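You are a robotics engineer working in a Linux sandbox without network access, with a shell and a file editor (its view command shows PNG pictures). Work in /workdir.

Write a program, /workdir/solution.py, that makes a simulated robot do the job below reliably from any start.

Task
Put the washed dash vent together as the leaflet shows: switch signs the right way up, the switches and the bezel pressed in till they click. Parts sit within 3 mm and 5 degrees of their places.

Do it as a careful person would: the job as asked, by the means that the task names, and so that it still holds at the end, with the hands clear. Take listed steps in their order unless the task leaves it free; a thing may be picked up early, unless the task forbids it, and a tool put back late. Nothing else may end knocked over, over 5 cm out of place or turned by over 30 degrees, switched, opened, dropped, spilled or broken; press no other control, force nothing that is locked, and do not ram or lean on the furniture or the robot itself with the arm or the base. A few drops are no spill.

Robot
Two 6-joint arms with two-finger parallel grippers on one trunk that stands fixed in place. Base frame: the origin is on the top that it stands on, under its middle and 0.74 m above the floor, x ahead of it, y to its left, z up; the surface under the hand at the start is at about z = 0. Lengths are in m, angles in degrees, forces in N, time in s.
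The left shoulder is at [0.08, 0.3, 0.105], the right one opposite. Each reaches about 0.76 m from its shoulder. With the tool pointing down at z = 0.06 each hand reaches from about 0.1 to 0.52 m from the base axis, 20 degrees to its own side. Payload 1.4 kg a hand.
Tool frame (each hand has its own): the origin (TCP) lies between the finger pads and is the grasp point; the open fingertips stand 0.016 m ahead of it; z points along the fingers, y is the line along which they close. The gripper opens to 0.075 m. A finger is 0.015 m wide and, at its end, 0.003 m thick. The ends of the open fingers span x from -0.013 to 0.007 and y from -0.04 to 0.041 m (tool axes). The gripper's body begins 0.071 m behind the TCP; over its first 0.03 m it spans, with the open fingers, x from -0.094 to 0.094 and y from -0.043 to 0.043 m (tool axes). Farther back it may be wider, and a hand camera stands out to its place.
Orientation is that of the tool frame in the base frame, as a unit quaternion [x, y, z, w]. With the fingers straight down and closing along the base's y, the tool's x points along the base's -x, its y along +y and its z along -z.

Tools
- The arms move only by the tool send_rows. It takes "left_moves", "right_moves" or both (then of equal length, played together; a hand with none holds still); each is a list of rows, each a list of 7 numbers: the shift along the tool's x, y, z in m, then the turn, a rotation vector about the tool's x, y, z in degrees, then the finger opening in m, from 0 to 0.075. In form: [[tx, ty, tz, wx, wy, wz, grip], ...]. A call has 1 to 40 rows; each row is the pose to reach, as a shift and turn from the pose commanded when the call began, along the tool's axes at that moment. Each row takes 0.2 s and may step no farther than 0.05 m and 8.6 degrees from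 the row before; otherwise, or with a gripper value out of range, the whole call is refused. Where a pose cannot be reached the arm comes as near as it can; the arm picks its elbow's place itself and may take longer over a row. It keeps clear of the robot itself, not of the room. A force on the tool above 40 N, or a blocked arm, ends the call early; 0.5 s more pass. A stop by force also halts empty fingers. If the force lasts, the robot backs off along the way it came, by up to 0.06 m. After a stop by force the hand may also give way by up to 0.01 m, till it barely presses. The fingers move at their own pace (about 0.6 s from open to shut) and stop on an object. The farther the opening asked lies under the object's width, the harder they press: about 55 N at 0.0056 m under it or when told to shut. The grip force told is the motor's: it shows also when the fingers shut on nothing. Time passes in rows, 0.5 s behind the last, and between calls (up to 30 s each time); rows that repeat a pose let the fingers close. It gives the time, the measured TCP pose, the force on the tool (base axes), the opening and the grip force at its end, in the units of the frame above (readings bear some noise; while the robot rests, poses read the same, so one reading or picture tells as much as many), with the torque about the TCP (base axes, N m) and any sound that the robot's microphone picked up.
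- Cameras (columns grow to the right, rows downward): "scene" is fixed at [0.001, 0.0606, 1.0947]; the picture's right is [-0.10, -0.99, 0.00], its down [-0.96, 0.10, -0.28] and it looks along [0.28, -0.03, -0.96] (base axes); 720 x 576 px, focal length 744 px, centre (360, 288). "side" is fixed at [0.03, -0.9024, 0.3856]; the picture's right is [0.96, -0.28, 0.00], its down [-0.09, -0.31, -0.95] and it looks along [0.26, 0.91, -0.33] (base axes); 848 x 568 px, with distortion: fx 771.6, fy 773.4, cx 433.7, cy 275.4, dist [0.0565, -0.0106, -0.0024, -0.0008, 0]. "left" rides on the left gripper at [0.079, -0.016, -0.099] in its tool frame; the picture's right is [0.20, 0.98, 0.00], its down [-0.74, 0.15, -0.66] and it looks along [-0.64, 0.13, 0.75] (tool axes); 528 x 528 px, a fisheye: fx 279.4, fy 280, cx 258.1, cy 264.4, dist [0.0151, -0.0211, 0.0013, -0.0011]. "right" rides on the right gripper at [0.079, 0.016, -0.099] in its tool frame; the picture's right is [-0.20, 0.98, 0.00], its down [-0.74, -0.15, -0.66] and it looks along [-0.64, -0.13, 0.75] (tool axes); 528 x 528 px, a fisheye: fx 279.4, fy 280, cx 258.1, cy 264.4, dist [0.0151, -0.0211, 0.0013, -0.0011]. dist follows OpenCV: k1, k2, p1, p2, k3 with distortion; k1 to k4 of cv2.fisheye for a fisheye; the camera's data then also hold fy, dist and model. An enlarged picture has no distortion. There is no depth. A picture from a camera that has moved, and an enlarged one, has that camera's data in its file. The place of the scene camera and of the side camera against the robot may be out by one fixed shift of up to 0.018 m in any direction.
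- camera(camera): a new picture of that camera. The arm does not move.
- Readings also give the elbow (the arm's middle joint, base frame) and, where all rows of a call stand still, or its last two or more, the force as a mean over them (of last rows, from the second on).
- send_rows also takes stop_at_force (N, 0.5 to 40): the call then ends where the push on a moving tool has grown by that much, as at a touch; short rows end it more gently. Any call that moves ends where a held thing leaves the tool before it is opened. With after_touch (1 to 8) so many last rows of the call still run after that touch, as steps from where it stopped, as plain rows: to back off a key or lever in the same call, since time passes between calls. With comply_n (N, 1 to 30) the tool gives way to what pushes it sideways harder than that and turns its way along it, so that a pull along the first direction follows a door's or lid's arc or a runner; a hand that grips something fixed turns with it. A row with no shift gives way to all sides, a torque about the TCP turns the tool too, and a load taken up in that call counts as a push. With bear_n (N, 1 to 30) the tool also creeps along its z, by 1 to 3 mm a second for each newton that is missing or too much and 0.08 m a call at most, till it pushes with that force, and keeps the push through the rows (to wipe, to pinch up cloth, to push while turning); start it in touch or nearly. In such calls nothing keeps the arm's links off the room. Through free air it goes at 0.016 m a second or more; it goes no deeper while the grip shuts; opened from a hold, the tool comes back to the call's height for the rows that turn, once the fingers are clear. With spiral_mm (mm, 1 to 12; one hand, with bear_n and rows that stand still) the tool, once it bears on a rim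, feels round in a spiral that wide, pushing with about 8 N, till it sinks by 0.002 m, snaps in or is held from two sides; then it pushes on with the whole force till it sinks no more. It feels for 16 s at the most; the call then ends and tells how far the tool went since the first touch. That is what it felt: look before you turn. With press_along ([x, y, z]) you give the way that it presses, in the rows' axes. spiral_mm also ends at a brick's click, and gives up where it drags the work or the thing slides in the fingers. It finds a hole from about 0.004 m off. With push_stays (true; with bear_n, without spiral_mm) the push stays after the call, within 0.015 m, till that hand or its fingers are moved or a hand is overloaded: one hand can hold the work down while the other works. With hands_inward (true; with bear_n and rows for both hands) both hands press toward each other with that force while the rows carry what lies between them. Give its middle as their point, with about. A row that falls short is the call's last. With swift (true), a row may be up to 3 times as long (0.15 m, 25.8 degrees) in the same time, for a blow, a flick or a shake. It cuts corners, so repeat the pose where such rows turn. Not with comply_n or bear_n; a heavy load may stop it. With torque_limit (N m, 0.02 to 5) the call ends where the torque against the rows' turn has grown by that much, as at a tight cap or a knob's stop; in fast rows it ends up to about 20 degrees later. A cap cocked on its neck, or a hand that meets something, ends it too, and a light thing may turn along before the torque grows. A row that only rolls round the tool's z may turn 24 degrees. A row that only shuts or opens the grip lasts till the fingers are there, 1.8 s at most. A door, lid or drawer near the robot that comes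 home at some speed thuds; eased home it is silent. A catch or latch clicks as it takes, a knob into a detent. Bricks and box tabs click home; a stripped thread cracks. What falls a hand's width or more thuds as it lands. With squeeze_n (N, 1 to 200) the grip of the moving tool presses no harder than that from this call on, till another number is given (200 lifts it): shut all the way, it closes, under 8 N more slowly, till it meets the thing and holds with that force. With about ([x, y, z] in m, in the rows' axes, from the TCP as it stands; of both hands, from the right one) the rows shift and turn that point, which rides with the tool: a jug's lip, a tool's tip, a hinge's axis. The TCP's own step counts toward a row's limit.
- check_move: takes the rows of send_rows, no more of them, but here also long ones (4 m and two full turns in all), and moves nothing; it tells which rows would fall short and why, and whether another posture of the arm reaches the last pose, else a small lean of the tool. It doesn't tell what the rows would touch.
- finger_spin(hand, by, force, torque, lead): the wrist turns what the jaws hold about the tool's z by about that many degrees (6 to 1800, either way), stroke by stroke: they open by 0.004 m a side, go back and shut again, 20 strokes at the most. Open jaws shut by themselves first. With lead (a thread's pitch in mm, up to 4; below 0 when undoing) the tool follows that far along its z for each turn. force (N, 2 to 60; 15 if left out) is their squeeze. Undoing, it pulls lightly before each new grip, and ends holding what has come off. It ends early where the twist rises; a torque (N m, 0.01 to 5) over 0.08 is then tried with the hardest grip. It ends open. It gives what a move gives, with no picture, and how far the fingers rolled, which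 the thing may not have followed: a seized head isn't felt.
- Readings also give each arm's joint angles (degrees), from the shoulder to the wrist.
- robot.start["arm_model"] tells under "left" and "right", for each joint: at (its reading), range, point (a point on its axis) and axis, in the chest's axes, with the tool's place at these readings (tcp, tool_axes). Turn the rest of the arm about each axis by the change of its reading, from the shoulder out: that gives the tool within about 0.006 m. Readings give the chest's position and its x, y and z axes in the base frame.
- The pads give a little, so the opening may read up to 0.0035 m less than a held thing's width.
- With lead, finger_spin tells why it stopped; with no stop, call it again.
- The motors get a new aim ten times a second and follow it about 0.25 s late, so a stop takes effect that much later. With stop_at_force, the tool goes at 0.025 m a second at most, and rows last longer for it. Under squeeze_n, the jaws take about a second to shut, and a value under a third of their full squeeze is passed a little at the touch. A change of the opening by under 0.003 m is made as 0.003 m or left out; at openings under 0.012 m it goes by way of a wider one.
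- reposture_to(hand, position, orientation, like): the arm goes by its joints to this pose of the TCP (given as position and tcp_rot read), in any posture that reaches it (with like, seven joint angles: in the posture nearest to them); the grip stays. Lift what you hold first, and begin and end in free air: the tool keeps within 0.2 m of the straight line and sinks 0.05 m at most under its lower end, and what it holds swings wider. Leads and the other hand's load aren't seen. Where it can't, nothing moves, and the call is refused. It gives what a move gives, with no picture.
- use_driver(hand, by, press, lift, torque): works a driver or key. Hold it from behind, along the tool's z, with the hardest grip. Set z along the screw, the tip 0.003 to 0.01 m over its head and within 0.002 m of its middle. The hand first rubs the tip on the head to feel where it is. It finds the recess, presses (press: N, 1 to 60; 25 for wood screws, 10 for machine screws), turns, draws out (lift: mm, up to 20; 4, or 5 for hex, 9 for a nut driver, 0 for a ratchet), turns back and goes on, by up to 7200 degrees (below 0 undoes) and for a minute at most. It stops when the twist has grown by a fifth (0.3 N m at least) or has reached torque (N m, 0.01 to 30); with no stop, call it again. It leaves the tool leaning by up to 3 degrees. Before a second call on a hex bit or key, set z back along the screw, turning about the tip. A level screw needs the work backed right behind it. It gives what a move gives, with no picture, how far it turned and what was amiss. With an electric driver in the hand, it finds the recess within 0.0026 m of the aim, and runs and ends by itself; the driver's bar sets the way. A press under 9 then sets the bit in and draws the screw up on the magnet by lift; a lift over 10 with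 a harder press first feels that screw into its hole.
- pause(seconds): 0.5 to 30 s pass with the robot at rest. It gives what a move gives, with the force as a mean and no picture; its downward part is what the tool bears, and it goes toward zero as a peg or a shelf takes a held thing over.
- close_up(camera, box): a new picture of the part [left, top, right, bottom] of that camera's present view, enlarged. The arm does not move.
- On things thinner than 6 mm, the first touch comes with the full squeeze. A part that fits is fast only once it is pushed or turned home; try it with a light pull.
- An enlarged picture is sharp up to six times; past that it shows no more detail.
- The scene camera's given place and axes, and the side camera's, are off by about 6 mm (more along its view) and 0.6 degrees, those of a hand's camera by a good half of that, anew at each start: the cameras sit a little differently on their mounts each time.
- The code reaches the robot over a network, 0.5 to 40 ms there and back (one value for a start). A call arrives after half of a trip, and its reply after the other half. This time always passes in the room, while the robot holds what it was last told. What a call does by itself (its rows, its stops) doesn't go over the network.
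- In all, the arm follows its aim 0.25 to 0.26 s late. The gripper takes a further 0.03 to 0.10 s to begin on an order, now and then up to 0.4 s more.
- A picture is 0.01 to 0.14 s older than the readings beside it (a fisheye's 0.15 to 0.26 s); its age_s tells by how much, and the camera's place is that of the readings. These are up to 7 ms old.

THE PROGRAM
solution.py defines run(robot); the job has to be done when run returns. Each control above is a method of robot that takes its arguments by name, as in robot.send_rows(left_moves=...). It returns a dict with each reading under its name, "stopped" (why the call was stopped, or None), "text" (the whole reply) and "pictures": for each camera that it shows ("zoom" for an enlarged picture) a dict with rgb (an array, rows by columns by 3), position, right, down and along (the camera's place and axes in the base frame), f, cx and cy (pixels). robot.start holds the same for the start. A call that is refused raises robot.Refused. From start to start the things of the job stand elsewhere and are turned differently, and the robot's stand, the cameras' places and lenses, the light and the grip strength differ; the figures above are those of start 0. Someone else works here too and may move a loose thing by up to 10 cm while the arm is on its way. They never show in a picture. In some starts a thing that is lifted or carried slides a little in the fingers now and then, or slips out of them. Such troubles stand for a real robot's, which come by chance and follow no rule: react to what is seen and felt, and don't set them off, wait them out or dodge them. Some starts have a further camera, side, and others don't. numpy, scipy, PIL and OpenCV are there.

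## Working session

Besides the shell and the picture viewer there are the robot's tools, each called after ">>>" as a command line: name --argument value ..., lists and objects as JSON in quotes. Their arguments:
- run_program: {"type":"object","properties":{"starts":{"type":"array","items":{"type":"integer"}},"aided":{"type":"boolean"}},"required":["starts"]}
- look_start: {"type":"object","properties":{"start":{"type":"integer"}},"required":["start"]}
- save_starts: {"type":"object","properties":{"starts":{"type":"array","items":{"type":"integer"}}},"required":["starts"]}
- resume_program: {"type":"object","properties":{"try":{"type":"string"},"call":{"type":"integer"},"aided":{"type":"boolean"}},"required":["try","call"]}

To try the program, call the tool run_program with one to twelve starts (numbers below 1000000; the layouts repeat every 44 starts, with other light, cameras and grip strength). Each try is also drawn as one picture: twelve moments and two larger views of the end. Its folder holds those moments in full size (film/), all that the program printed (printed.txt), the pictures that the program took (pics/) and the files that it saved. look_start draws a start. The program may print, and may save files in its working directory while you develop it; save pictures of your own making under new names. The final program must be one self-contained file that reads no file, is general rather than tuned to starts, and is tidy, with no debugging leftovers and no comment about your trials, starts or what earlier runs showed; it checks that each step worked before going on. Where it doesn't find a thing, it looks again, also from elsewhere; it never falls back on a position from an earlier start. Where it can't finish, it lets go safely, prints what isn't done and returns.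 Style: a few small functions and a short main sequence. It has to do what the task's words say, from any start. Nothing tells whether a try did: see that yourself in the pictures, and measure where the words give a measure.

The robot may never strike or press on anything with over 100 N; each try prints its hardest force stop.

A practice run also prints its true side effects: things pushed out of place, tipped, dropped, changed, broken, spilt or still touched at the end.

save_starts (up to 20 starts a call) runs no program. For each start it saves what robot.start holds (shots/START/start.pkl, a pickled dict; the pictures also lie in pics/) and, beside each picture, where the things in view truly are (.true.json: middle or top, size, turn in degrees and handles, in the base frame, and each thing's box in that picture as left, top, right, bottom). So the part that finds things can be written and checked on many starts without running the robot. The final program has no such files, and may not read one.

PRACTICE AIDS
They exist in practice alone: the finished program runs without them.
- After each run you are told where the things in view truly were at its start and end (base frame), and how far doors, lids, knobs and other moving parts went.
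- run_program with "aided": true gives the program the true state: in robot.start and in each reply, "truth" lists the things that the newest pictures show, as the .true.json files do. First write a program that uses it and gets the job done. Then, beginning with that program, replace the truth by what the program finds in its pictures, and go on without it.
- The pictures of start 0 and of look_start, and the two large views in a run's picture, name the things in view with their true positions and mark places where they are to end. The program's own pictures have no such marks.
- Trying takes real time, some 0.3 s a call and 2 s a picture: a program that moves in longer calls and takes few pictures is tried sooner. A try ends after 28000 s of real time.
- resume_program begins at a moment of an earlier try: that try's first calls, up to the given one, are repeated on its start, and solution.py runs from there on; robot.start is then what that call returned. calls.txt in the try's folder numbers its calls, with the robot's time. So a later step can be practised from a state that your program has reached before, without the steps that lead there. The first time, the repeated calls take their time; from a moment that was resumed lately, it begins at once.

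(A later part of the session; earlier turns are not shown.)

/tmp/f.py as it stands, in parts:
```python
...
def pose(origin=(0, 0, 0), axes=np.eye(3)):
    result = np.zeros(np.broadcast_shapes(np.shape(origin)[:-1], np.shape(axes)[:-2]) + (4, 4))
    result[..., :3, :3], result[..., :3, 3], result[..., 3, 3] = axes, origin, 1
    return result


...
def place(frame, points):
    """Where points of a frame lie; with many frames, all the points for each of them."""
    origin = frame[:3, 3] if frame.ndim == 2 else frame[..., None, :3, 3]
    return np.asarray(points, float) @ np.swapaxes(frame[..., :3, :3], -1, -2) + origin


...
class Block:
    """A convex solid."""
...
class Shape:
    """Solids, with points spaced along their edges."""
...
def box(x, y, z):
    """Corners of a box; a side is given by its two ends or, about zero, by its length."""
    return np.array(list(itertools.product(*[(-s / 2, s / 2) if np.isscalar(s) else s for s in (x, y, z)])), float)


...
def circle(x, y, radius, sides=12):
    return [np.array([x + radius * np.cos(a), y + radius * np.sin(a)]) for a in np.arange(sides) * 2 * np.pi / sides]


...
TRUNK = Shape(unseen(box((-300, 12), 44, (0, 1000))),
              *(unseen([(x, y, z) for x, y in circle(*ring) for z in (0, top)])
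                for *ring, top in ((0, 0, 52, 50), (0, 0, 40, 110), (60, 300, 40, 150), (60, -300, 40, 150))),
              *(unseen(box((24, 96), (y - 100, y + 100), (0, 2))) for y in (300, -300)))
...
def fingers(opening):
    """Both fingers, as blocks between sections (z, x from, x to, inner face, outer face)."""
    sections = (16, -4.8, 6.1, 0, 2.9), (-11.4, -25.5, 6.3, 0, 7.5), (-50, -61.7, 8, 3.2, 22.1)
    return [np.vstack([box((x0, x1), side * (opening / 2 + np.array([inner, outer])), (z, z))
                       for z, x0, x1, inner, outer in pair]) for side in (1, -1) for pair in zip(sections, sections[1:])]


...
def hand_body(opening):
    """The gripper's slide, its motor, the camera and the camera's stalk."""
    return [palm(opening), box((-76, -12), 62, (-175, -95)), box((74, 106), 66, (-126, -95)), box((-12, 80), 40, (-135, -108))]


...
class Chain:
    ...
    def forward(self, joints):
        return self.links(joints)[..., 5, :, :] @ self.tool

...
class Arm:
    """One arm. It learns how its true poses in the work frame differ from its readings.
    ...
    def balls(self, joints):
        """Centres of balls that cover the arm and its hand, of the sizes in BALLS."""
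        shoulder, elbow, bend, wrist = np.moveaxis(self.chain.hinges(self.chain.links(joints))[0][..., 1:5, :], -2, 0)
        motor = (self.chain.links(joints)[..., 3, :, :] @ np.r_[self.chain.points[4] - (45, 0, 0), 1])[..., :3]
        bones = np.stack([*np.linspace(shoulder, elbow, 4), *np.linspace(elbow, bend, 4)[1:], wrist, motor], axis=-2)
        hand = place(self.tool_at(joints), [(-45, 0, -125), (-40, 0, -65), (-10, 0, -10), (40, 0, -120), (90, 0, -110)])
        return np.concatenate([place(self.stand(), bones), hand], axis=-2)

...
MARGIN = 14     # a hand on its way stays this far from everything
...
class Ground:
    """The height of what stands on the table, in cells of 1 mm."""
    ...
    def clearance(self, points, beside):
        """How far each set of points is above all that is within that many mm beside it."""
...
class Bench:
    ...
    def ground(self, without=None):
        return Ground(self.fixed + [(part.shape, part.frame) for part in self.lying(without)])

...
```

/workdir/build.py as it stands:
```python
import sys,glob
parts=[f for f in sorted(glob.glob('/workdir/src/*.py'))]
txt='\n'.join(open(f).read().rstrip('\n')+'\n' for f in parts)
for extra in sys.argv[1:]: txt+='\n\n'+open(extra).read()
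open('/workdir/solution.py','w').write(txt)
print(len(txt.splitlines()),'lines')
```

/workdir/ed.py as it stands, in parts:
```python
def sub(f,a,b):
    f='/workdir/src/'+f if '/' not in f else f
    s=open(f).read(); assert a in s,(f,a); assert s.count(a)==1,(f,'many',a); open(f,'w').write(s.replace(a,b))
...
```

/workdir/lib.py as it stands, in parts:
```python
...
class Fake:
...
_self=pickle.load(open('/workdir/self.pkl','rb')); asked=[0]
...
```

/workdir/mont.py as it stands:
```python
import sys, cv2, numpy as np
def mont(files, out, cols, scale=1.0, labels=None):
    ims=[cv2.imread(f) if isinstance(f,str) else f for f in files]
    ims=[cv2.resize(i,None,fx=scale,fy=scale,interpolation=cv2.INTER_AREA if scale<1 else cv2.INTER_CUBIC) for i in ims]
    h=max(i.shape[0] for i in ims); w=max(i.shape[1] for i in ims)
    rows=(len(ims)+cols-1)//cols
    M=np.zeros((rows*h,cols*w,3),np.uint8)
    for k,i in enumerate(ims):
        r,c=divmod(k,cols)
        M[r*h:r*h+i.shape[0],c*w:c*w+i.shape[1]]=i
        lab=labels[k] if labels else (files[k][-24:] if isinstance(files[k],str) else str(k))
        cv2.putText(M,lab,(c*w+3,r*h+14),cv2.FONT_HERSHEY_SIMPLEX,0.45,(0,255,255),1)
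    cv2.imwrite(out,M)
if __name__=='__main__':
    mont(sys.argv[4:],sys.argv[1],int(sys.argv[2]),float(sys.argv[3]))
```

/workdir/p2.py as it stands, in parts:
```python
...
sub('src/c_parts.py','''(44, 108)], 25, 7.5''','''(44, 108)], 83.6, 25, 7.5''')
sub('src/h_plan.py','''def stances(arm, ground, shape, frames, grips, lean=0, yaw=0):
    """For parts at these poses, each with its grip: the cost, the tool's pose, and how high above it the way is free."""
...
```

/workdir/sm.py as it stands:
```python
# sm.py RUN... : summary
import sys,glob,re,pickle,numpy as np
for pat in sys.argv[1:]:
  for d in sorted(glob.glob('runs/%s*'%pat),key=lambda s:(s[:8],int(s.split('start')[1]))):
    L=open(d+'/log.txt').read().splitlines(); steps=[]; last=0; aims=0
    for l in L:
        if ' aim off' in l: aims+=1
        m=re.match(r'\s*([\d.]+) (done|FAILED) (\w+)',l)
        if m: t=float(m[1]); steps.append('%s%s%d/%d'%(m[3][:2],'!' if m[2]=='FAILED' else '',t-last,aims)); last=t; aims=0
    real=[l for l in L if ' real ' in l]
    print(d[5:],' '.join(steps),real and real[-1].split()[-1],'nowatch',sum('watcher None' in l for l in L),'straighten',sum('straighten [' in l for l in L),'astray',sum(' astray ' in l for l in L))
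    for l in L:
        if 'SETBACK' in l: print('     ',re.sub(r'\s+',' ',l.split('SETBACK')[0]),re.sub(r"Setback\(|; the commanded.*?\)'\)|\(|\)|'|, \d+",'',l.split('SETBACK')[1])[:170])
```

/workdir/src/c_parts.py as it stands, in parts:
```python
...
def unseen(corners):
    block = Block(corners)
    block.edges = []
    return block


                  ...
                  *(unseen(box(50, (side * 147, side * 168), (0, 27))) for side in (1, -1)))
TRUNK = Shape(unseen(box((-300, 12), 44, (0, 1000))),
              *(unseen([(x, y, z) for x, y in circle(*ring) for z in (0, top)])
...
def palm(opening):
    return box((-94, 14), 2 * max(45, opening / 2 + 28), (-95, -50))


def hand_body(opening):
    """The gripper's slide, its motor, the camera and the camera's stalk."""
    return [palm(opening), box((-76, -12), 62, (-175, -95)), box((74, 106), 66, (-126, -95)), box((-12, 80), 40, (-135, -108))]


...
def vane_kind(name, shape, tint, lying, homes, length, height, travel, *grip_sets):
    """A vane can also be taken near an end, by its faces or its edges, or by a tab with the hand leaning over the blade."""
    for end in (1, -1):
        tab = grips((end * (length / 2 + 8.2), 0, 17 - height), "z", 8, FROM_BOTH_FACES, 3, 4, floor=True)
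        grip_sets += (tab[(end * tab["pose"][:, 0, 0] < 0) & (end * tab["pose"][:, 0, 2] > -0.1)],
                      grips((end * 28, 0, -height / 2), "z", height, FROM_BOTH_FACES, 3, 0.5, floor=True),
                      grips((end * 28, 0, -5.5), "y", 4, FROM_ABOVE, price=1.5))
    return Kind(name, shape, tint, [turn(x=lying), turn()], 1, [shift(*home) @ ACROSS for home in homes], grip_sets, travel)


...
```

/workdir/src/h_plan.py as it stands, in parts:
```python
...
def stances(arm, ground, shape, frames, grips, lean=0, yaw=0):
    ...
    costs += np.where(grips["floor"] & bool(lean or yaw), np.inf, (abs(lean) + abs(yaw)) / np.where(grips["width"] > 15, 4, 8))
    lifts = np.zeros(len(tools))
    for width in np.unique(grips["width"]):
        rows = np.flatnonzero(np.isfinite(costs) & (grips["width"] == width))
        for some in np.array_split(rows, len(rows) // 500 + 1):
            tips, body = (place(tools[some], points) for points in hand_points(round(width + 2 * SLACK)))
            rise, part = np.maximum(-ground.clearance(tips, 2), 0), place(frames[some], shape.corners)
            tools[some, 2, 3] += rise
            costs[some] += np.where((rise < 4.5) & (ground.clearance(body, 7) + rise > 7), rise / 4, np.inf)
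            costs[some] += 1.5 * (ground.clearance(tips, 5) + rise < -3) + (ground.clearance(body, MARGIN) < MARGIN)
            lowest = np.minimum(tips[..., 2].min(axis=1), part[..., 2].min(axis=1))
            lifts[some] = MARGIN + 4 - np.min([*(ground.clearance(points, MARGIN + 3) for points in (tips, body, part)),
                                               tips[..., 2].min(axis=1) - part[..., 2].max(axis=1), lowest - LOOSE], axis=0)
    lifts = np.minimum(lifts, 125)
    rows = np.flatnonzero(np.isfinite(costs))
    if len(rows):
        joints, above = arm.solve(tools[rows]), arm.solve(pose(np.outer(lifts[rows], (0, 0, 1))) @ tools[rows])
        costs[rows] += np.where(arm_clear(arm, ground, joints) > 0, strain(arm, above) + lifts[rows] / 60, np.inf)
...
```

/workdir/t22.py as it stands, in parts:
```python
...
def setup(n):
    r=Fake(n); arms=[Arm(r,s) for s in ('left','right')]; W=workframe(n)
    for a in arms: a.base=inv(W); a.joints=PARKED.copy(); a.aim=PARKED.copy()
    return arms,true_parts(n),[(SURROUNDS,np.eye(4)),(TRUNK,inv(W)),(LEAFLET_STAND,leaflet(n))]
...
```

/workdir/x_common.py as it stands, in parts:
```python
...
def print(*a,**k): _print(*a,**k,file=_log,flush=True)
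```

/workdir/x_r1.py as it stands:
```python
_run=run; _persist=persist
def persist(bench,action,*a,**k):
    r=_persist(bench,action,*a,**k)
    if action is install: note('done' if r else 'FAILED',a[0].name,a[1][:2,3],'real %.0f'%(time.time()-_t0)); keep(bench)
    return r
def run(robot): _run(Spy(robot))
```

```bash
cd /workdir && time python3 t51.py
```

```text
layout 18 slider vane base [274. 217.   4.]
   l w25 at[28.] z[ 0. -0. -1.] x[-1. -0.1 0. ] (0, 0) j[ 14.  9. 117. 54. 90. 17.] {'rise': 6} cost inf lift 50
   l w25 at[30.] z[-0.2 -0. -1. ] x[-1. -0.1 0.2] (0, 0) j[ 13. 18. 108. 64. 87. 15.] {'rise': 7} cost inf lift 50
   l w8 at[50.] z[ 0. -0. -1.] x[-1. -0.1 0. ] (0, 0) j[ 14. 14. 113. 53. 90. 17.] {'body': 7} cost inf lift 50
   l w25 at[26.] z[ 0.2 0. -1. ] x[-1. -0.1 -0.2] (0, 0) j[ 16. -0. 126. 45. 93. 19.] {'rise': 7} cost inf lift 50
   l w25 at[33.] z[-0.3 -0. -0.9] x[-0.9 -0.  0.3] (0, 0) j[11. 28. 98. 73. 85. 14.] {'rise': 8} cost inf lift 50
   l w8 at[48.] z[ 0.2 0. -1. ] x[-1. -0.1 -0.2] (0, 0) j[ 16.  5. 123. 42. 93. 18.] {'body': 10} cost inf lift 50
   l w25 at[-33.] z[ 0.3 0. -0.9] x[-0.9 -0. -0.3] (0, 0) j[ 25. -22. 143. 41. 99. 27.] {'rise': 11, 'body': 1} cost inf lift 58
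   l w25 at[23.] z[ 0.3 0. -0.9] x[-0.9 -0. -0.3] (0, 0) j[ 19. -10. 135. 35. 97. 21.] {'rise': 8, 'body': 4} cost inf lift 51
   l w25 at[-35.] z[ 0.5 0. -0.9] x[-0.9 -0. -0.5] (0, 0) j[ 31. -32. 150. 35. 106. 30.] {'rise': 10, 'body': 2} cost inf lift 110
   l w25 at[-30.] z[ 0.2 0. -1. ] x[-1. -0.1 -0.2] (0, 0) j[ 21. -13. 135. 48. 94. 24.] {'rise': 13} cost inf lift 51
   l w25 at[-28.] z[ 0. -0. -1.] x[-1. -0.1 0. ] (0, 0) j[ 18. -3. 128. 55. 90. 21.] {'rise': 14} cost inf lift 50
   l w8 at[45.] z[ 0.3 0. -0.9] x[-0.9 -0. -0.3] (0, 0) j[ 18. -3. 132. 31. 97. 20.] {'body': 16} cost inf lift 50
   l w25 at[-26.] z[-0.2 -0. -1. ] x[-1. -0.1 0.2] (0, 0) j[ 16.  7. 120. 63. 87. 19.] {'rise': 16} cost inf lift 53
   l w25 at[21.] z[ 0.5 0. -0.9] x[-0.9 -0. -0.5] (0, 0) j[ 22. -18. 144. 26. 102. 22.] {'rise': 9, 'body': 10} cost inf lift 52
layout 19 slider vane base [ 70. 133.   4.]
   l w8 at[-43.] z[-0.1 -0.5 -0.9] x[ 0.2 0.8 -0.5] (0, 0) j[ 87. -29. 153. 27. 81. -17.] {'self': 20} cost inf lift 109
   r w25 at[26.] z[ 0.  0.2 -1. ] x[-0.3 -0.9 -0.2] (0, 0) j[88. 46. 63. 61. 92. 14.] {'self': 20} cost inf lift 85
   l w25 at[23.] z[ 0.1 0.3 -0.9] x[0.3 0.9 0.3] (0, 0) j[ 94.  7. 130. 63. 94. -11.] {'arm': 905} cost inf lift 125
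   l w25 at[26.] z[ 0.  0.2 -1. ] x[0.3 0.9 0.2] (0, 0) j[ 92. -4. 136. 57. 92. -14.] {'arm': 882} cost inf lift 50
   l w31.5 at[0.] z[ 0. -0. -1.] x[ 0.3 1. -0. ] (0, 0) j[ 91. -9. 138. 51. 90. -15.] {'arm': 865} cost inf lift 61
   r w31.5 at[0.] z[ 0. -0. -1.] x[-0.3 -1.  0. ] (0, 0) j[88. 50. 56. 73. 90. 14.] {'body': 5, 'arm': 10, 'self': 20} cost inf lift 125
   r w25 at[-26.] z[-0. -0.2 -1. ] x[-0.3 -0.9 0.2] (0, 0) j[88. 56. 48. 86. 88. 14.] {'room': 1, 'arm': 28, 'self': 20} cost inf lift 0
   l w25 at[-19.] z[-0.2 -0.6 -0.8] x[ 0.2 0.7 -0.6] (0, 0) j[ 80. -48. 163. 27. 74. -20.] {'body': 136, 'self': 20} cost inf lift 125
   l w25 at[-21.] z[-0.1 -0.5 -0.9] x[ 0.2 0.8 -0.5] (0, 0) j[ 86. -36. 156. 31. 80. -18.] {'body': 111, 'self': 20} cost inf lift 123
   l w25 at[-23.] z[-0.1 -0.3 -0.9] x[ 0.3 0.9 -0.3] (0, 0) j[ 89. -24. 148. 37. 84. -16.] {'body': 72, 'self': 20} cost inf lift 98
   l w25 at[-23.] z[-0.1 -0.3 -0.9] x[-0.3 -0.9 0.3] (0, 0) j[ 75. -46. 163. 45. 80. 150.] {'room': 35, 'self': 20} cost inf lift 0
   l w25 at[-26.] z[-0. -0.2 -1. ] x[-0.3 -0.9 0.2] (0, 0) j[ 82. -35. 156. 49. 86. 156.] {'room': 41, 'self': 20} cost inf lift 0
   l w25 at[26.] z[ 0.  0.2 -1. ] x[-0.3 -0.9 -0.2] (0, 0) j[ 83. -27. 149. 67. 94. 157.] {'room': 42, 'self': 20} cost inf lift 0
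   l w25 at[28.] z[ 0. -0. -1.] x[ 0.3 1. -0. ] (0, 0) j[ 90. -16. 143. 53. 90. -16.] {'body': 45, 'self': 20} cost inf lift 56
layout 0 thumbwheel base [ 125. -254.   15.]
   l w29.6 at[-0.] z[-0. -0.4 -0.9] x[-1. 0. 0.] (22, 20) j[77. 50. 59. 48. 85. 77.] {'self': 20} cost inf lift 83
   l w29.6 at[-0.] z[-0.1 -0.3 -0.9] x[-0.9 0.4 0. ] (22, 0) j[76. 59. 40. 61. 77. 57.] {'self': 20} cost inf lift 125
   l w29.6 at[-0.] z[-0.2 -0.4 -0.9] x[-1.  0.1 0.2] (22, 20) j[74. 55. 51. 54. 74. 74.] {'self': 20} cost inf lift 50
   l w29.6 at[-0.] z[-0.3 -0.3 -0.9] x[-0.9 0.1 0.3] (22, 20) j[71. 63. 39. 63. 64. 70.] {'self': 20} cost inf lift 50
   l w29.6 at[0.] z[ 0. -0.4 -0.9] x[-0.9 0.3 -0.2] (22, 0) j[78. 50. 58. 47. 87. 60.] {'self': 20} cost inf lift 125
   l w29.6 at[0.] z[ 0. -0.5 -0.9] x[-0.8 0.5 -0.3] (22, -20) j[79. 47. 65. 38. 86. 43.] {'self': 20} cost inf lift 125
   l w29.6 at[0.] z[ 0.2 -0.6 -0.8] x[-0.8 0.4 -0.5] (22, -20) j[82. 39. 79. 23. 94. 45.] {'self': 20} cost inf lift 125
   l w29.6 at[0.] z[ 0.3 -0.6 -0.7] x[-0.7 0.3 -0.6] (22, -20) j[ 84. 35. 90. 10. 103. 46.] {'self': 20} cost inf lift 125
layout 26 slider vane base [ 48. 146.   4.]
   l w25 at[-23.] z[-0.2 -0.3 -0.9] x[ 0.6 0.7 -0.3] (0, 0) j[ 98. -28. 150. 41. 80. -30.] {} cost 29 lift 98
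   l w8 at[-43.] z[-0.3 -0.4 -0.9] x[ 0.6 0.7 -0.5] (0, 0) j[ 95. -32. 153. 32. 73. -32.] {'body': 10} cost inf lift 109
   l w25 at[-19.] z[-0.4 -0.5 -0.8] x[ 0.5 0.6 -0.6] (0, 0) j[ 81. -47. 161. 36. 61. -42.] {'self': 20} cost inf lift 125
   l w25 at[-21.] z[-0.3 -0.4 -0.9] x[ 0.6 0.7 -0.5] (0, 0) j[ 91. -38. 156. 38. 72. -35.] {'self': 20} cost inf lift 123
   l w25 at[28.] z[ 0. -0. -1.] x[ 0.6 0.8 -0. ] (0, 0) j[100. -20. 145. 54. 90. -30.] {'self': 20} cost inf lift 56
   l w25 at[30.] z[-0.1 -0.1 -1. ] x[ 0.6 0.8 -0.2] (0, 0) j[ 93. -31. 150. 52. 84. -37.] {'self': 20} cost inf lift 76
   l w25 at[33.] z[-0.2 -0.3 -0.9] x[ 0.6 0.7 -0.3] (0, 0) j[ 83. -41. 154. 52. 76. -45.] {'self': 20} cost inf lift 93
   l w31.5 at[2.] z[-0.1 -0.1 -1. ] x[ 0.6 0.8 -0.2] (0, 0) j[ 98. -24. 147. 48. 85. -32.] {'self': 20} cost inf lift 76
real	0m5.259s
user	0m5.341s
sys	0m0.108s
```

```bash
cd /workdir && python3 sm.py 034 | cut -c1-260; ls start0/pics; ls runs | tail -20; ls runs/034_start18 | head -5; ls runs/034_start18/film
```

```text
034_start10 sh96/3 sh69/5 sh61/3 sh51/3 sl130/3 sl104/3 lo64/3 lo47/3 lo52/3 lo115/18 th56/4 th47/4 ha55/4 de57/4 lo63/4 sl13/0 sl2/0 be60/4 sl2/0 sl2/0 1241 nowatch 0 straighten 2 astray 0
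034_start11 sh99/3 sh63/3 sh48/3 sh49/3 sl74/5 sl112/9 lo64/3 lo52/3 lo55/3 lo61/3 th98/4 th45/4 ha90/4 de59/4 lo66/4 sl13/0 sl2/0 be59/4 sl3/0 sl2/0 1191 nowatch 0 straighten 0 astray 0
       685.6   the thumbwheel is not where it was [persist, install, advance, sight]
034_start12 sh105/3 sh55/3 sh57/3 sh48/3 sl130/3 sl103/3 lo64/3 lo55/3 lo51/3 lo52/3 th60/4 th35/4 ha85/4 de82/4 lo143/4 sl2/0 sl2/0 be57/4 sl3/0 sl2/0 1227 nowatch 1 straighten 2 astray 0
      1008.3   the lock switch is not where it was [install, advance, pick, sight]
034_start13 sh102/3 sh62/3 sh65/3 sh57/3 sl128/3 sl87/3 lo64/3 lo47/3 lo51/3 lo62/3 th82/4 th174/4 ha57/4 de62/4 lo59/4 sl13/0 sl2/0 be57/4 sl3/0 sl2/0 1264 nowatch 0 straighten 1 astray 0
       841.4   the right hand missed the thumbwheel [install, advance, pick, close_on]
       848.2   the thumbwheel is not where it was [persist, install, advance, sight]
       896.3   "the right hand doesnt get to the thumbwheel" [persist, install, advance, pick]
       907.8   the right arm fell short None [visit, park, go, travel]
034_start14 sh90/3 sh50/3 sh68/7 sh53/3 sl190/8 sl81/3 lo62/3 lo45/3 lo54/3 lo65/3 th50/4 th50/4 ha49/4 de85/4 lo131/4 sl3/0 sl2/0 be60/4 sl2/0 sl2/0 1285 nowatch 1 straighten 1 astray 0
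      1074.5   "the lock switch doesnt lie as it did" [install, advance, pick, sight]
034_start15 sh102/3 sh66/3 sh48/3 sh48/3 sl117/3 sl117/3 lo64/3 lo50/3 lo52/3 lo63/3 th59/4 th54/4 ha84/4 de65/4 lo55/4 sl13/0 sl2/0 be58/4 sl3/0 sl2/0 1178 nowatch 0 straighten 1 astray 1
       276.0   the right hand has no room at the slider vane [install, advance, pick, stance]
034_start16 sh91/3 sh49/3 sh55/3 sh56/3 sl80/6 sl114/3 lo63/3 lo56/6 lo65/3 lo74/3 th38/4 th35/4 ha59/4 de93/4 lo50/4 sl2/0 sl2/0 be81/4 sl2/0 sl2/0 1139 nowatch 2 straighten 0 astray 0
       636.1   the right hand has no room at the long vane [install, advance, pick, stance]
       991.3   the bezel is not where it was [persist, install, advance, sight]
034_start17 sh89/3 sh55/3 sh56/3 sh55/3 sl126/3 sl103/3 lo58/3 lo67/3 lo55/3 lo43/3 th40/4 th39/4 ha121/4 de99/4 lo88/4 sl3/0 sl2/0 be60/4 sl3/0 sl2/0 1245 nowatch 1 straighten 0 astray 0
       290.8   the left hand missed the slider vane [install, advance, pick, close_on]
       802.2   the hazard switch is not where it was [install, advance, pick, sight]
034_start18 sh104/3 sh63/3 sh55/3 sh48/3 sl!58/0 374 nowatch 0 straighten 0 astray 0
       290.5   "the slider vane doesnt lie as it did" [install, advance, pick, sight]
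       295.6   no grip gets the slider vane to its place [install, advance, next_step, plan]
       302.3   no grip gets the slider vane to its place [install, advance, next_step, plan]
       305.0   no grip gets the slider vane to its place [install, advance, next_step, plan]
       307.6   no grip gets the slider vane to its place [install, advance, next_step, plan]
       310.3   no grip gets the slider vane to its place [install, advance, next_step, plan]
       313.2   no grip gets the slider vane to its place [install, advance, next_step, plan]
       316.1   no grip gets the slider vane to its place [install, advance, next_step, plan]
       319.0   no grip gets the slider vane to its place [install, advance, next_step, plan]
       321.7   no grip gets the slider vane to its place [install, advance, next_step, plan]
       324.5   no grip gets the slider vane to its place [install, advance, next_step, plan]
       327.5   no grip gets the slider vane to its place [install, advance, next_step, plan]
034_start19 sh97/3 sh64/3 sh56/3 sh47/3 sl94/3 sl!181/0 509 nowatch 0 straighten 0 astray 0
       384.9   "the left hand doesnt get to the slider vane" [persist, install, advance, pick]
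       391.0   the left arm fell short None [pick, visit, go, travel]
       411.3   "the left hand doesnt get to the slider vane" [persist, install, advance, pick]
       418.0   the left arm fell short None [visit, park, go, travel]
       448.8   "the right hand doesnt get to the slider vane" [persist, install, advance, pick]
       455.8   the right arm fell short None [visit, park, go, travel]
       466.9   the right arm fell short None [visit, park, go, travel]
       477.8   the left hand has no room at the slider vane [install, advance, pick, stance]
       491.6   "the left hand doesnt get to the slider vane" [persist, install, advance, pick]
       502.6   the left arm fell short None [visit, park, go, travel]
       517.9   the right hand has no room at the slider vane [install, advance, pick, stance]
       539.7   the left hand has no room at the slider vane [install, advance, pick, stance]
034_start20 sh104/3 sh52/3 sh!76/0 266 nowatch 0 straighten 0 astray 0
       158.8   no grip gets the short vane to its place [install, advance, next_step, plan]
       170.8   the right hand has no room at the short vane [install, advance, pick, stance]
       173.0   no grip gets the short vane to its place [install, advance, next_step, plan]
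       181.4   "the short vane doesnt lie as it did" [install, advance, pick, sight]
       183.6   no grip gets the short vane to its place [install, advance, next_step, plan]
       212.0   the left hand missed the short vane [install, advance, pick, close_on]
       216.0   no grip gets the short vane to its place [install, advance, next_step, plan]
       220.7   no grip gets the short vane to its place [install, advance, next_step, plan]
       223.7   no grip gets the short vane to its place [install, advance, next_step, plan]
       226.3   no grip gets the short vane to its place [install, advance, next_step, plan]
       228.7   no grip gets the short vane to its place [install, advance, next_step, plan]
       231.1   no grip gets the short vane to its place [install, advance, next_step, plan]
034_start21 sh110/4 sh68/5 sh46/3 sh49/3 sl96/3 sl172/3 lo50/3 lo47/3 lo47/3 lo62/3 th54/4 th110/4 ha106/4 de77/4 lo58/4 sl14/0 sl2/0 be58/4 sl3/0 sl2/0 1304 nowatch 0 straighten 1 astray 0
       390.7   the right hand has no room at the slider vane [install, advance, pick, stance]
       411.5   the left hand has no room at the slider vane [install, advance, pick, stance]
       430.2   the left hand missed the slider vane [install, advance, pick, close_on]
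       825.9   the thumbwheel is not where it was [install, advance, pick, sight]
000_left.json
000_left.png
000_right.json
000_right.png
000_scene.json
000_scene.png
000_side.json
000_side.png
032_start7
032_start8
032_start9
033_start6
034_start10
034_start11
034_start12
034_start13
034_start14
034_start15
034_start16
034_start17
034_start18
034_start19
034_start20
034_start21
035_start19
036_start19
037_start18
037_start19
calls.txt
film
film.png
log.txt
pics
00_0s.png
01_18s.png
02_34s.png
03_65s.png
04_84s.png
05_112s.png
06_137s.png
07_163s.png
08_198s.png
09_251s.png
10_302s.png
11_336s.png
```

```bash
cd /workdir && cat > t52.py <<'EOF'
from lib import *
r=Fake(0); arms=[Arm(r,s) for s in ('left','right')]
c=r.start['pictures']['side']
rgb=c['rgb'][:,:,::-1].copy(); K=np.array([[c['f'],0,c['cx']-.5],[0,c['fy'],c['cy']-.5],[0,0,1]]); D=np.array(c['dist'])
P=pose(np.array(c['position'])*1000,np.array([c['right'],c['down'],c['along']]).T)
a=arms[1]; T=a.chain.forward(a.joints)
s=4; im=cv2.resize(np.clip(rgb*1.4,0,255).astype(np.uint8),None,fx=s,fy=s,interpolation=cv2.INTER_CUBIC); raw=im.copy()
U=[]
for k,b in enumerate(fingers(75)+hand_body(75)):
    pts=Shape(Block(b),spacing=3).points
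    u=cv2.projectPoints(place(inv(P)@T,pts),np.zeros(3),np.zeros(3),K,D)[0][:,0]; U.append(u)
    for p in (u+.5)*s: cv2.circle(im,(int(p[0]),int(p[1])),1,[(0,255,0),(255,0,255),(0,255,255)][k%3],-1)
U=np.vstack(U)*s; lo=np.maximum(U.min(0)-40,0).astype(int); hi=(U.max(0)+40).astype(int)
o=np.hstack([x[lo[1]:hi[1],lo[0]:hi[0]] for x in (raw,im)]); o=cv2.resize(o,None,fx=1500/o.shape[1],fy=1500/o.shape[1],interpolation=cv2.INTER_AREA); cv2.imwrite('v/a.png',o)
EOF
python3 t52.py
```

```text
(no output)
```

View /workdir/v/a.png

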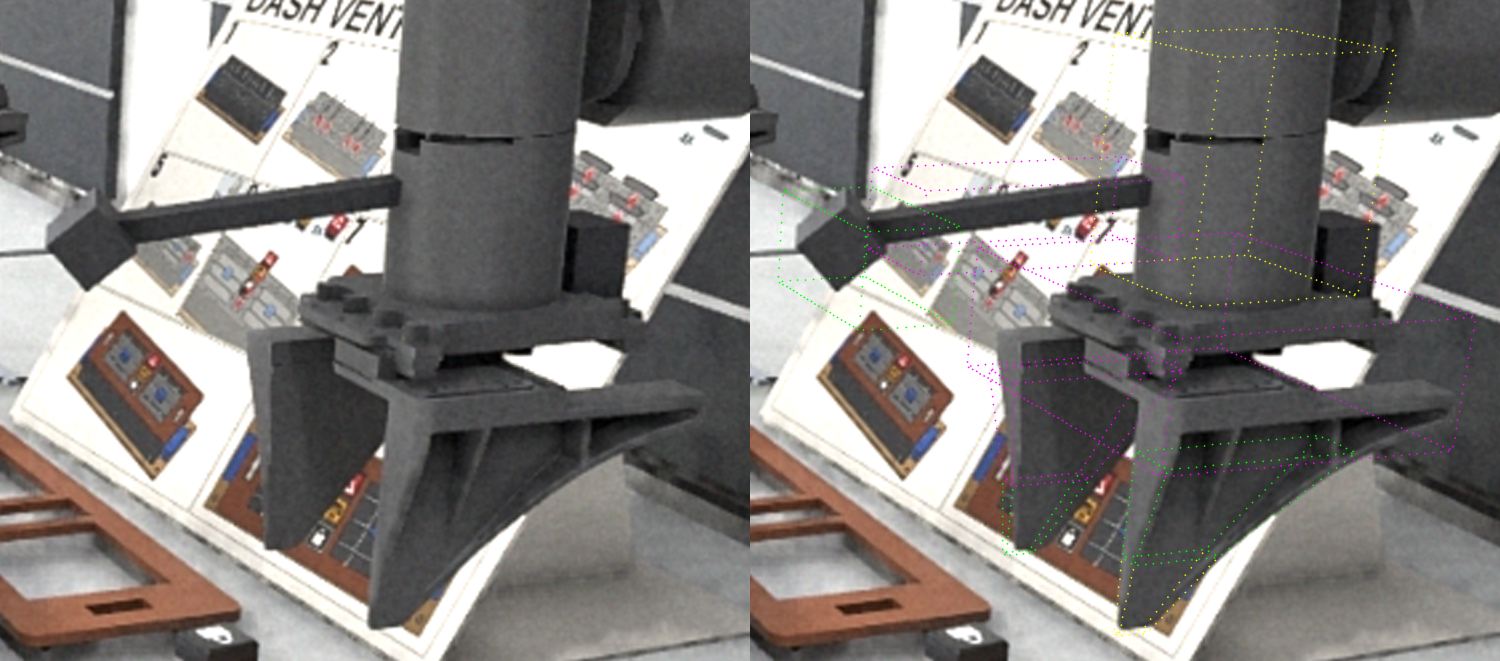

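```bash
cd /workdir && cat > t53.py <<'EOF'
from t22 import *
arms,parts,fixed=setup(19); g=Ground(fixed)
for r,it in ((50,1),(10,5),(5,10),(17,1),(14,1)):
    for sh in (cv2.MORPH_ELLIPSE,cv2.MORPH_RECT):
        t=time.time(); cv2.dilate(g.heights,cv2.getStructuringElement(sh,(2*r+1,)*2),iterations=it); print(r,it,sh,'%.3f'%(time.time()-t))
h=np.minimum(g.heights,255).astype(np.uint8)
t=time.time(); cv2.dilate(h,cv2.getStructuringElement(cv2.MORPH_ELLIPSE,(21,21)),iterations=5); print('%.3f'%(time.time()-t))
a=arms[0]
for j in ([91,-9,138,51,90,-15],[92,-4,136,57,92,-14],[94,7,130,63,94,-11]):
    print(place(inv(a.base),a.balls(np.array(j,float)))[4:9].round())
print(lib._self[28:].round())
EOF
python3 t53.py; grep -n "palm" src/*.py
```

```text
50 1 2 0.546
50 1 0 0.010
10 5 2 0.124
10 5 0 0.010
5 10 2 0.065
5 10 0 0.009
17 1 2 0.063
17 1 0 0.004
14 1 2 0.042
14 1 0 0.003
0.071
[[ 59. 245. 330.]
 [ 58. 169. 294.]
 [ 56.  93. 258.]
 [ 56.  93. 184.]
 [ 56.  48. 184.]]
[[ 57. 224. 329.]
 [ 55. 150. 289.]
 [ 52.  76. 249.]
 [ 53.  88. 176.]
 [ 51.  43. 169.]]
[[ 52. 178. 321.]
 [ 47. 108. 275.]
 [ 42.  37. 229.]
 [ 44.  63. 159.]
 [ 41.  21. 144.]]
[  6.  -0. 119.  61.  35. -27. -25.   9.  35.  20.  46.  44.  51.]
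src/c_parts.py:98:def palm(opening):
src/c_parts.py:104:    return [palm(opening), box((-76, -12), 62, (-175, -95)), box((74, 106), 66, (-126, -95)), box((-12, 80), 40, (-135, -108))]
src/c_parts.py:109:    return Shape(*map(unseen, fingers(opening) + [palm(opening)]))
src/f_arm.py:101:        for corners in fingers(self.opening) + [palm(self.opening)] if masked else ():
```

```bash
cd /workdir && cat > t52.py <<'EOF'
from lib import *
r=Fake(0)
c=r.start['pictures']['side']
rgb=c['rgb'][:,:,::-1].copy(); K=np.array([[c['f'],0,c['cx']-.5],[0,c['fy'],c['cy']-.5],[0,0,1]]); D=np.array(c['dist'])
P=pose(np.array(c['position'])*1000,np.array([c['right'],c['down'],c['along']]).T)
s=2; im=cv2.resize(np.clip(rgb*1.4,0,255).astype(np.uint8),None,fx=s,fy=s,interpolation=cv2.INTER_CUBIC)
for k,b in enumerate(TRUNK.solids[:3]):
    pts=Shape(Block(b.corners),spacing=6).points; pts=pts[pts[:,2]<500]
    u=cv2.projectPoints(place(inv(P),pts),np.zeros(3),np.zeros(3),K,D)[0][:,0]
    for p in (u+.5)*s: cv2.circle(im,(int(p[0]),int(p[1])),1,[(0,255,0),(255,0,255),(0,255,255)][k%3],-1)
cv2.imwrite('v/a.png',im[0:800,100:1000])
EOF
python3 t52.py
```

```text
(no output)
```

View /workdir/v/a.png

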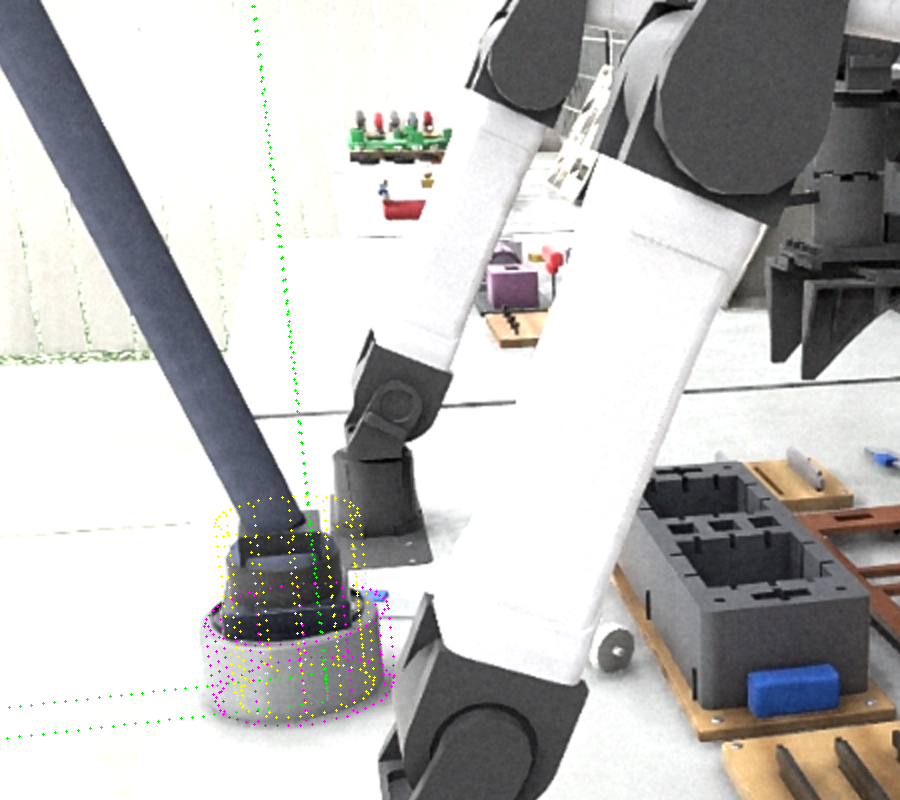

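```bash
cd /workdir && cp -r src bak/src_037 && cat > p3.py <<'EOF'
from ed import *
sub('src/c_parts.py','unseen(box((-300, 12), 44, (0, 1000)))','unseen(box((-300, -10), 44, (0, 1000)))')
sub('src/c_parts.py','''    """The gripper's slide, its motor, the camera and the camera's stalk."""
    return [palm(opening), box(''','''    """The fingers' roots, their slide, its motor, the camera and the camera's stalk."""
    roots = np.vstack([box((-62, 8), opening + 45, (-50, -50)), box((-94, 12), opening + 56, (-71, -62))])
    return [roots, palm(opening, -71), box(''')
sub('src/c_parts.py','''def palm(opening):
    return box((-94, 14), 2 * max(45, opening / 2 + 28), (-95, -50))''','''def palm(opening, front=-50):
    return box((-94, 14), 2 * max(45, opening / 2 + 28), (-95, front))''')
sub('src/c_parts.py','(end * tab["pose"][:, 0, 2] > -0.1)','(end * tab["pose"][:, 0, 2] > -0.2)')
sub('src/h_plan.py','''(ground.clearance(body, 7) + rise > 7), rise / 4, np.inf)
            costs[some] += 1.5 * (ground.clearance(tips, 5) + rise < -3) + (ground.clearance(body, MARGIN) < MARGIN)''',
'''(ground.clearance(body, 4) + rise > 4), rise / 4, np.inf)
            costs[some] += 1.5 * (ground.clearance(tips, 5) + rise < -3)
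            costs[some] += 4 * (ground.clearance(body, 8) + rise < 8) + (ground.clearance(body, MARGIN) < MARGIN)''')
EOF
cat ed.py; python3 p3.py; python3 t51.py | cut -c1-170 | awk '/layout/{n=0} n++<6'
```

```text
def sub(f,a,b):
    f='/workdir/src/'+f if '/' not in f else f
    s=open(f).read(); assert a in s,(f,a); assert s.count(a)==1,(f,'many',a); open(f,'w').write(s.replace(a,b))
def between(f,a,b,new):
    f='/workdir/src/'+f if '/' not in f else f
    s=open(f).read(); i=s.index(a); j=s.index(b,i) if b else len(s); open(f,'w').write(s[:i]+new+s[j:])
layout 18 slider vane base [274. 217.   4.]
   l w8 at[48.] z[ 0.2 0. -1. ] x[-1. -0.1 -0.2] (0, 0) j[ 16.  5. 123. 42. 93. 18.] {} cost 10 lift 50
   l w8 at[50.] z[ 0. -0. -1.] x[-1. -0.1 0. ] (0, 0) j[ 14. 14. 113. 53. 90. 17.] {} cost 6 lift 50
   l w8 at[52.] z[-0.2 -0. -1. ] x[-1. -0.1 0.2] (0, 0) j[ 12. 24. 103. 63. 87. 15.] {} cost 6 lift 50
   l w8 at[45.] z[ 0.3 0. -0.9] x[-0.9 -0. -0.3] (0, 0) j[ 18. -3. 132. 31. 97. 20.] {'body': 4} cost 10 lift 50
   l w25 at[28.] z[ 0. -0. -1.] x[-1. -0.1 0. ] (0, 0) j[ 14.  9. 117. 54. 90. 17.] {'rise': 6} cost inf lift 50
layout 19 slider vane base [ 70. 133.   4.]
   l w25 at[26.] z[ 0.  0.2 -1. ] x[0.3 0.9 0.2] (0, 0) j[ 92. -4. 136. 57. 92. -14.] {} cost 22 lift 50
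   l w31.5 at[0.] z[ 0. -0. -1.] x[ 0.3 1. -0. ] (0, 0) j[ 91. -9. 138. 51. 90. -15.] {} cost 17 lift 56
   l w25 at[23.] z[ 0.1 0.3 -0.9] x[0.3 0.9 0.3] (0, 0) j[ 94.  7. 130. 63. 94. -11.] {'arm': 15} cost inf lift 77
   l w8 at[-43.] z[-0.1 -0.5 -0.9] x[ 0.2 0.8 -0.5] (0, 0) j[ 87. -29. 153. 27. 81. -17.] {'self': 20} cost inf lift 109
   r w25 at[26.] z[ 0.  0.2 -1. ] x[-0.3 -0.9 -0.2] (0, 0) j[88. 46. 63. 61. 92. 14.] {'self': 20} cost inf lift 73
layout 0 thumbwheel base [ 125. -254.   15.]
   l w9 at[13.] z[-0.5 -0.4 -0.7] x[-0.4 -0.7 0.6] (-12, -20) j[ 68. 52. 67. 49. 50. 126.] {'room': 11, 'body': 9} cost inf lift 0
   l w29.6 at[-0.] z[-0. -0.4 -0.9] x[-1. 0. 0.] (22, 20) j[77. 50. 59. 48. 85. 77.] {'self': 20} cost inf lift 67
   l w29.6 at[-0.] z[-0.1 -0.3 -0.9] x[-0.9 0.4 0. ] (22, 0) j[76. 59. 40. 61. 77. 57.] {'self': 20} cost inf lift 125
   l w29.6 at[-0.] z[-0.2 -0.4 -0.9] x[-1.  0.1 0.2] (22, 20) j[74. 55. 51. 54. 74. 74.] {'self': 20} cost inf lift 50
   l w29.6 at[-0.] z[-0.3 -0.3 -0.9] x[-0.9 0.1 0.3] (22, 20) j[71. 63. 39. 63. 64. 70.] {'self': 20} cost inf lift 50
layout 26 slider vane base [ 48. 146.   4.]
   l w25 at[-23.] z[-0.2 -0.3 -0.9] x[ 0.6 0.7 -0.3] (0, 0) j[ 98. -28. 150. 41. 80. -30.] {} cost 29 lift 98
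   l w8 at[-43.] z[-0.3 -0.4 -0.9] x[ 0.6 0.7 -0.5] (0, 0) j[ 95. -32. 153. 32. 73. -32.] {} cost 30 lift 109
   l w8 at[-45.] z[-0.2 -0.3 -0.9] x[ 0.6 0.7 -0.3] (0, 0) j[101. -22. 146. 38. 80. -28.] {'body': 9} cost inf lift 125
   l w25 at[-19.] z[-0.4 -0.5 -0.8] x[ 0.5 0.6 -0.6] (0, 0) j[ 81. -47. 161. 36. 61. -42.] {'self': 20} cost inf lift 125
   l w25 at[-21.] z[-0.3 -0.4 -0.9] x[ 0.6 0.7 -0.5] (0, 0) j[ 91. -38. 156. 38. 72. -35.] {'self': 20} cost inf lift 123
```

```bash
cd /workdir && python3 build.py x_dev.py x_r1.py && timeout 570 python3 t22.py 0 18 19 22 23 24 25 26 27 28 29 2>&1 | cut -c1-220
```

```text
1976 lines
 0 sl:L2h>1 sl:L3h>1 th:L2>1 th:!!no grip gets[-145. -284.] ha:R1tR1>1 de:R1>5 lo:R1>1 ?? ?? be:L1>0 ?? ??  20s 601
18 sl:L6TABh>1 sl:L5TABh>1 th:L2>1 th:R1>1 ha:R1>1 de:R5(12, 0)>1 lo:R1tR1>1 ?? ?? be:L1>0 ?? ??  9s 512
19 sl:L3h>1 sl:L17tL2h>1 th:R1>5 th:R1>1 ha:R5(-12, 0)>1 de:R5(-12, 0)>2 lo:R1>1 ?? ?? be:L1>0 ?? ??  10s 286
22 sl:L2h>1 sl:L2h>1 th:L5>1 th:R1>1 ha:R1tR1>1 de:R1>1 lo:R2>1 ?? ?? be:L1>0 ?? ??  8s 541
23 sl:L3h>1 sl:L3tL2h>1 th:R10(12, -20)>1 th:R4(12, 0)>1 ha:R1tR1>1 de:R1tL2>1 lo:R1>1 ?? ?? be:R1>0 ?? ??  15s 746
24 sl:L7h>1 sl:L2h>1 th:R1>5 th:R1>1 ha:R1>1 de:R2>1 lo:R1>1 ?? ?? be:L1>0 ?? ??  9s 484
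25 sl:R3>1 sl:L2h>1 th:R1>1 th:R1>1 ha:R1>1 de:R1tR1>1 lo:R5(-12, 0)>1 ?? ?? be:R1>0 ?? ??  8s 756
26 sl:L30TABh>1 sl:L2h>1 th:R1>5 th:R5(-12, 0)>1 ha:R6(12, 0)>1 de:R1tR1>1 lo:R1>1 ?? ?? be:L1>0 ?? ??  8s 549
27 sl:L2h>1 sl:L3h>1 th:R1h>1 th:R1>1 ha:R1>1 de:R1>1 lo:R4>1 ?? ?? be:L2>0 ?? ??  6s 371
28 sl:L5h>1 sl:L5h>1 th:L1>1 th:R1>1 ha:R1tR1>1 de:R1>1 lo:R1tR1>1 ?? ?? be:L1>0 ?? ??  10s 802
29 sl:R3h>1 sl:L7h>1 th:R1h>1 th:R1>1 ha:R1>1 de:R1tR1>1 lo:R2>1 ?? ?? be:L1>0 ?? ??  10s 524
```

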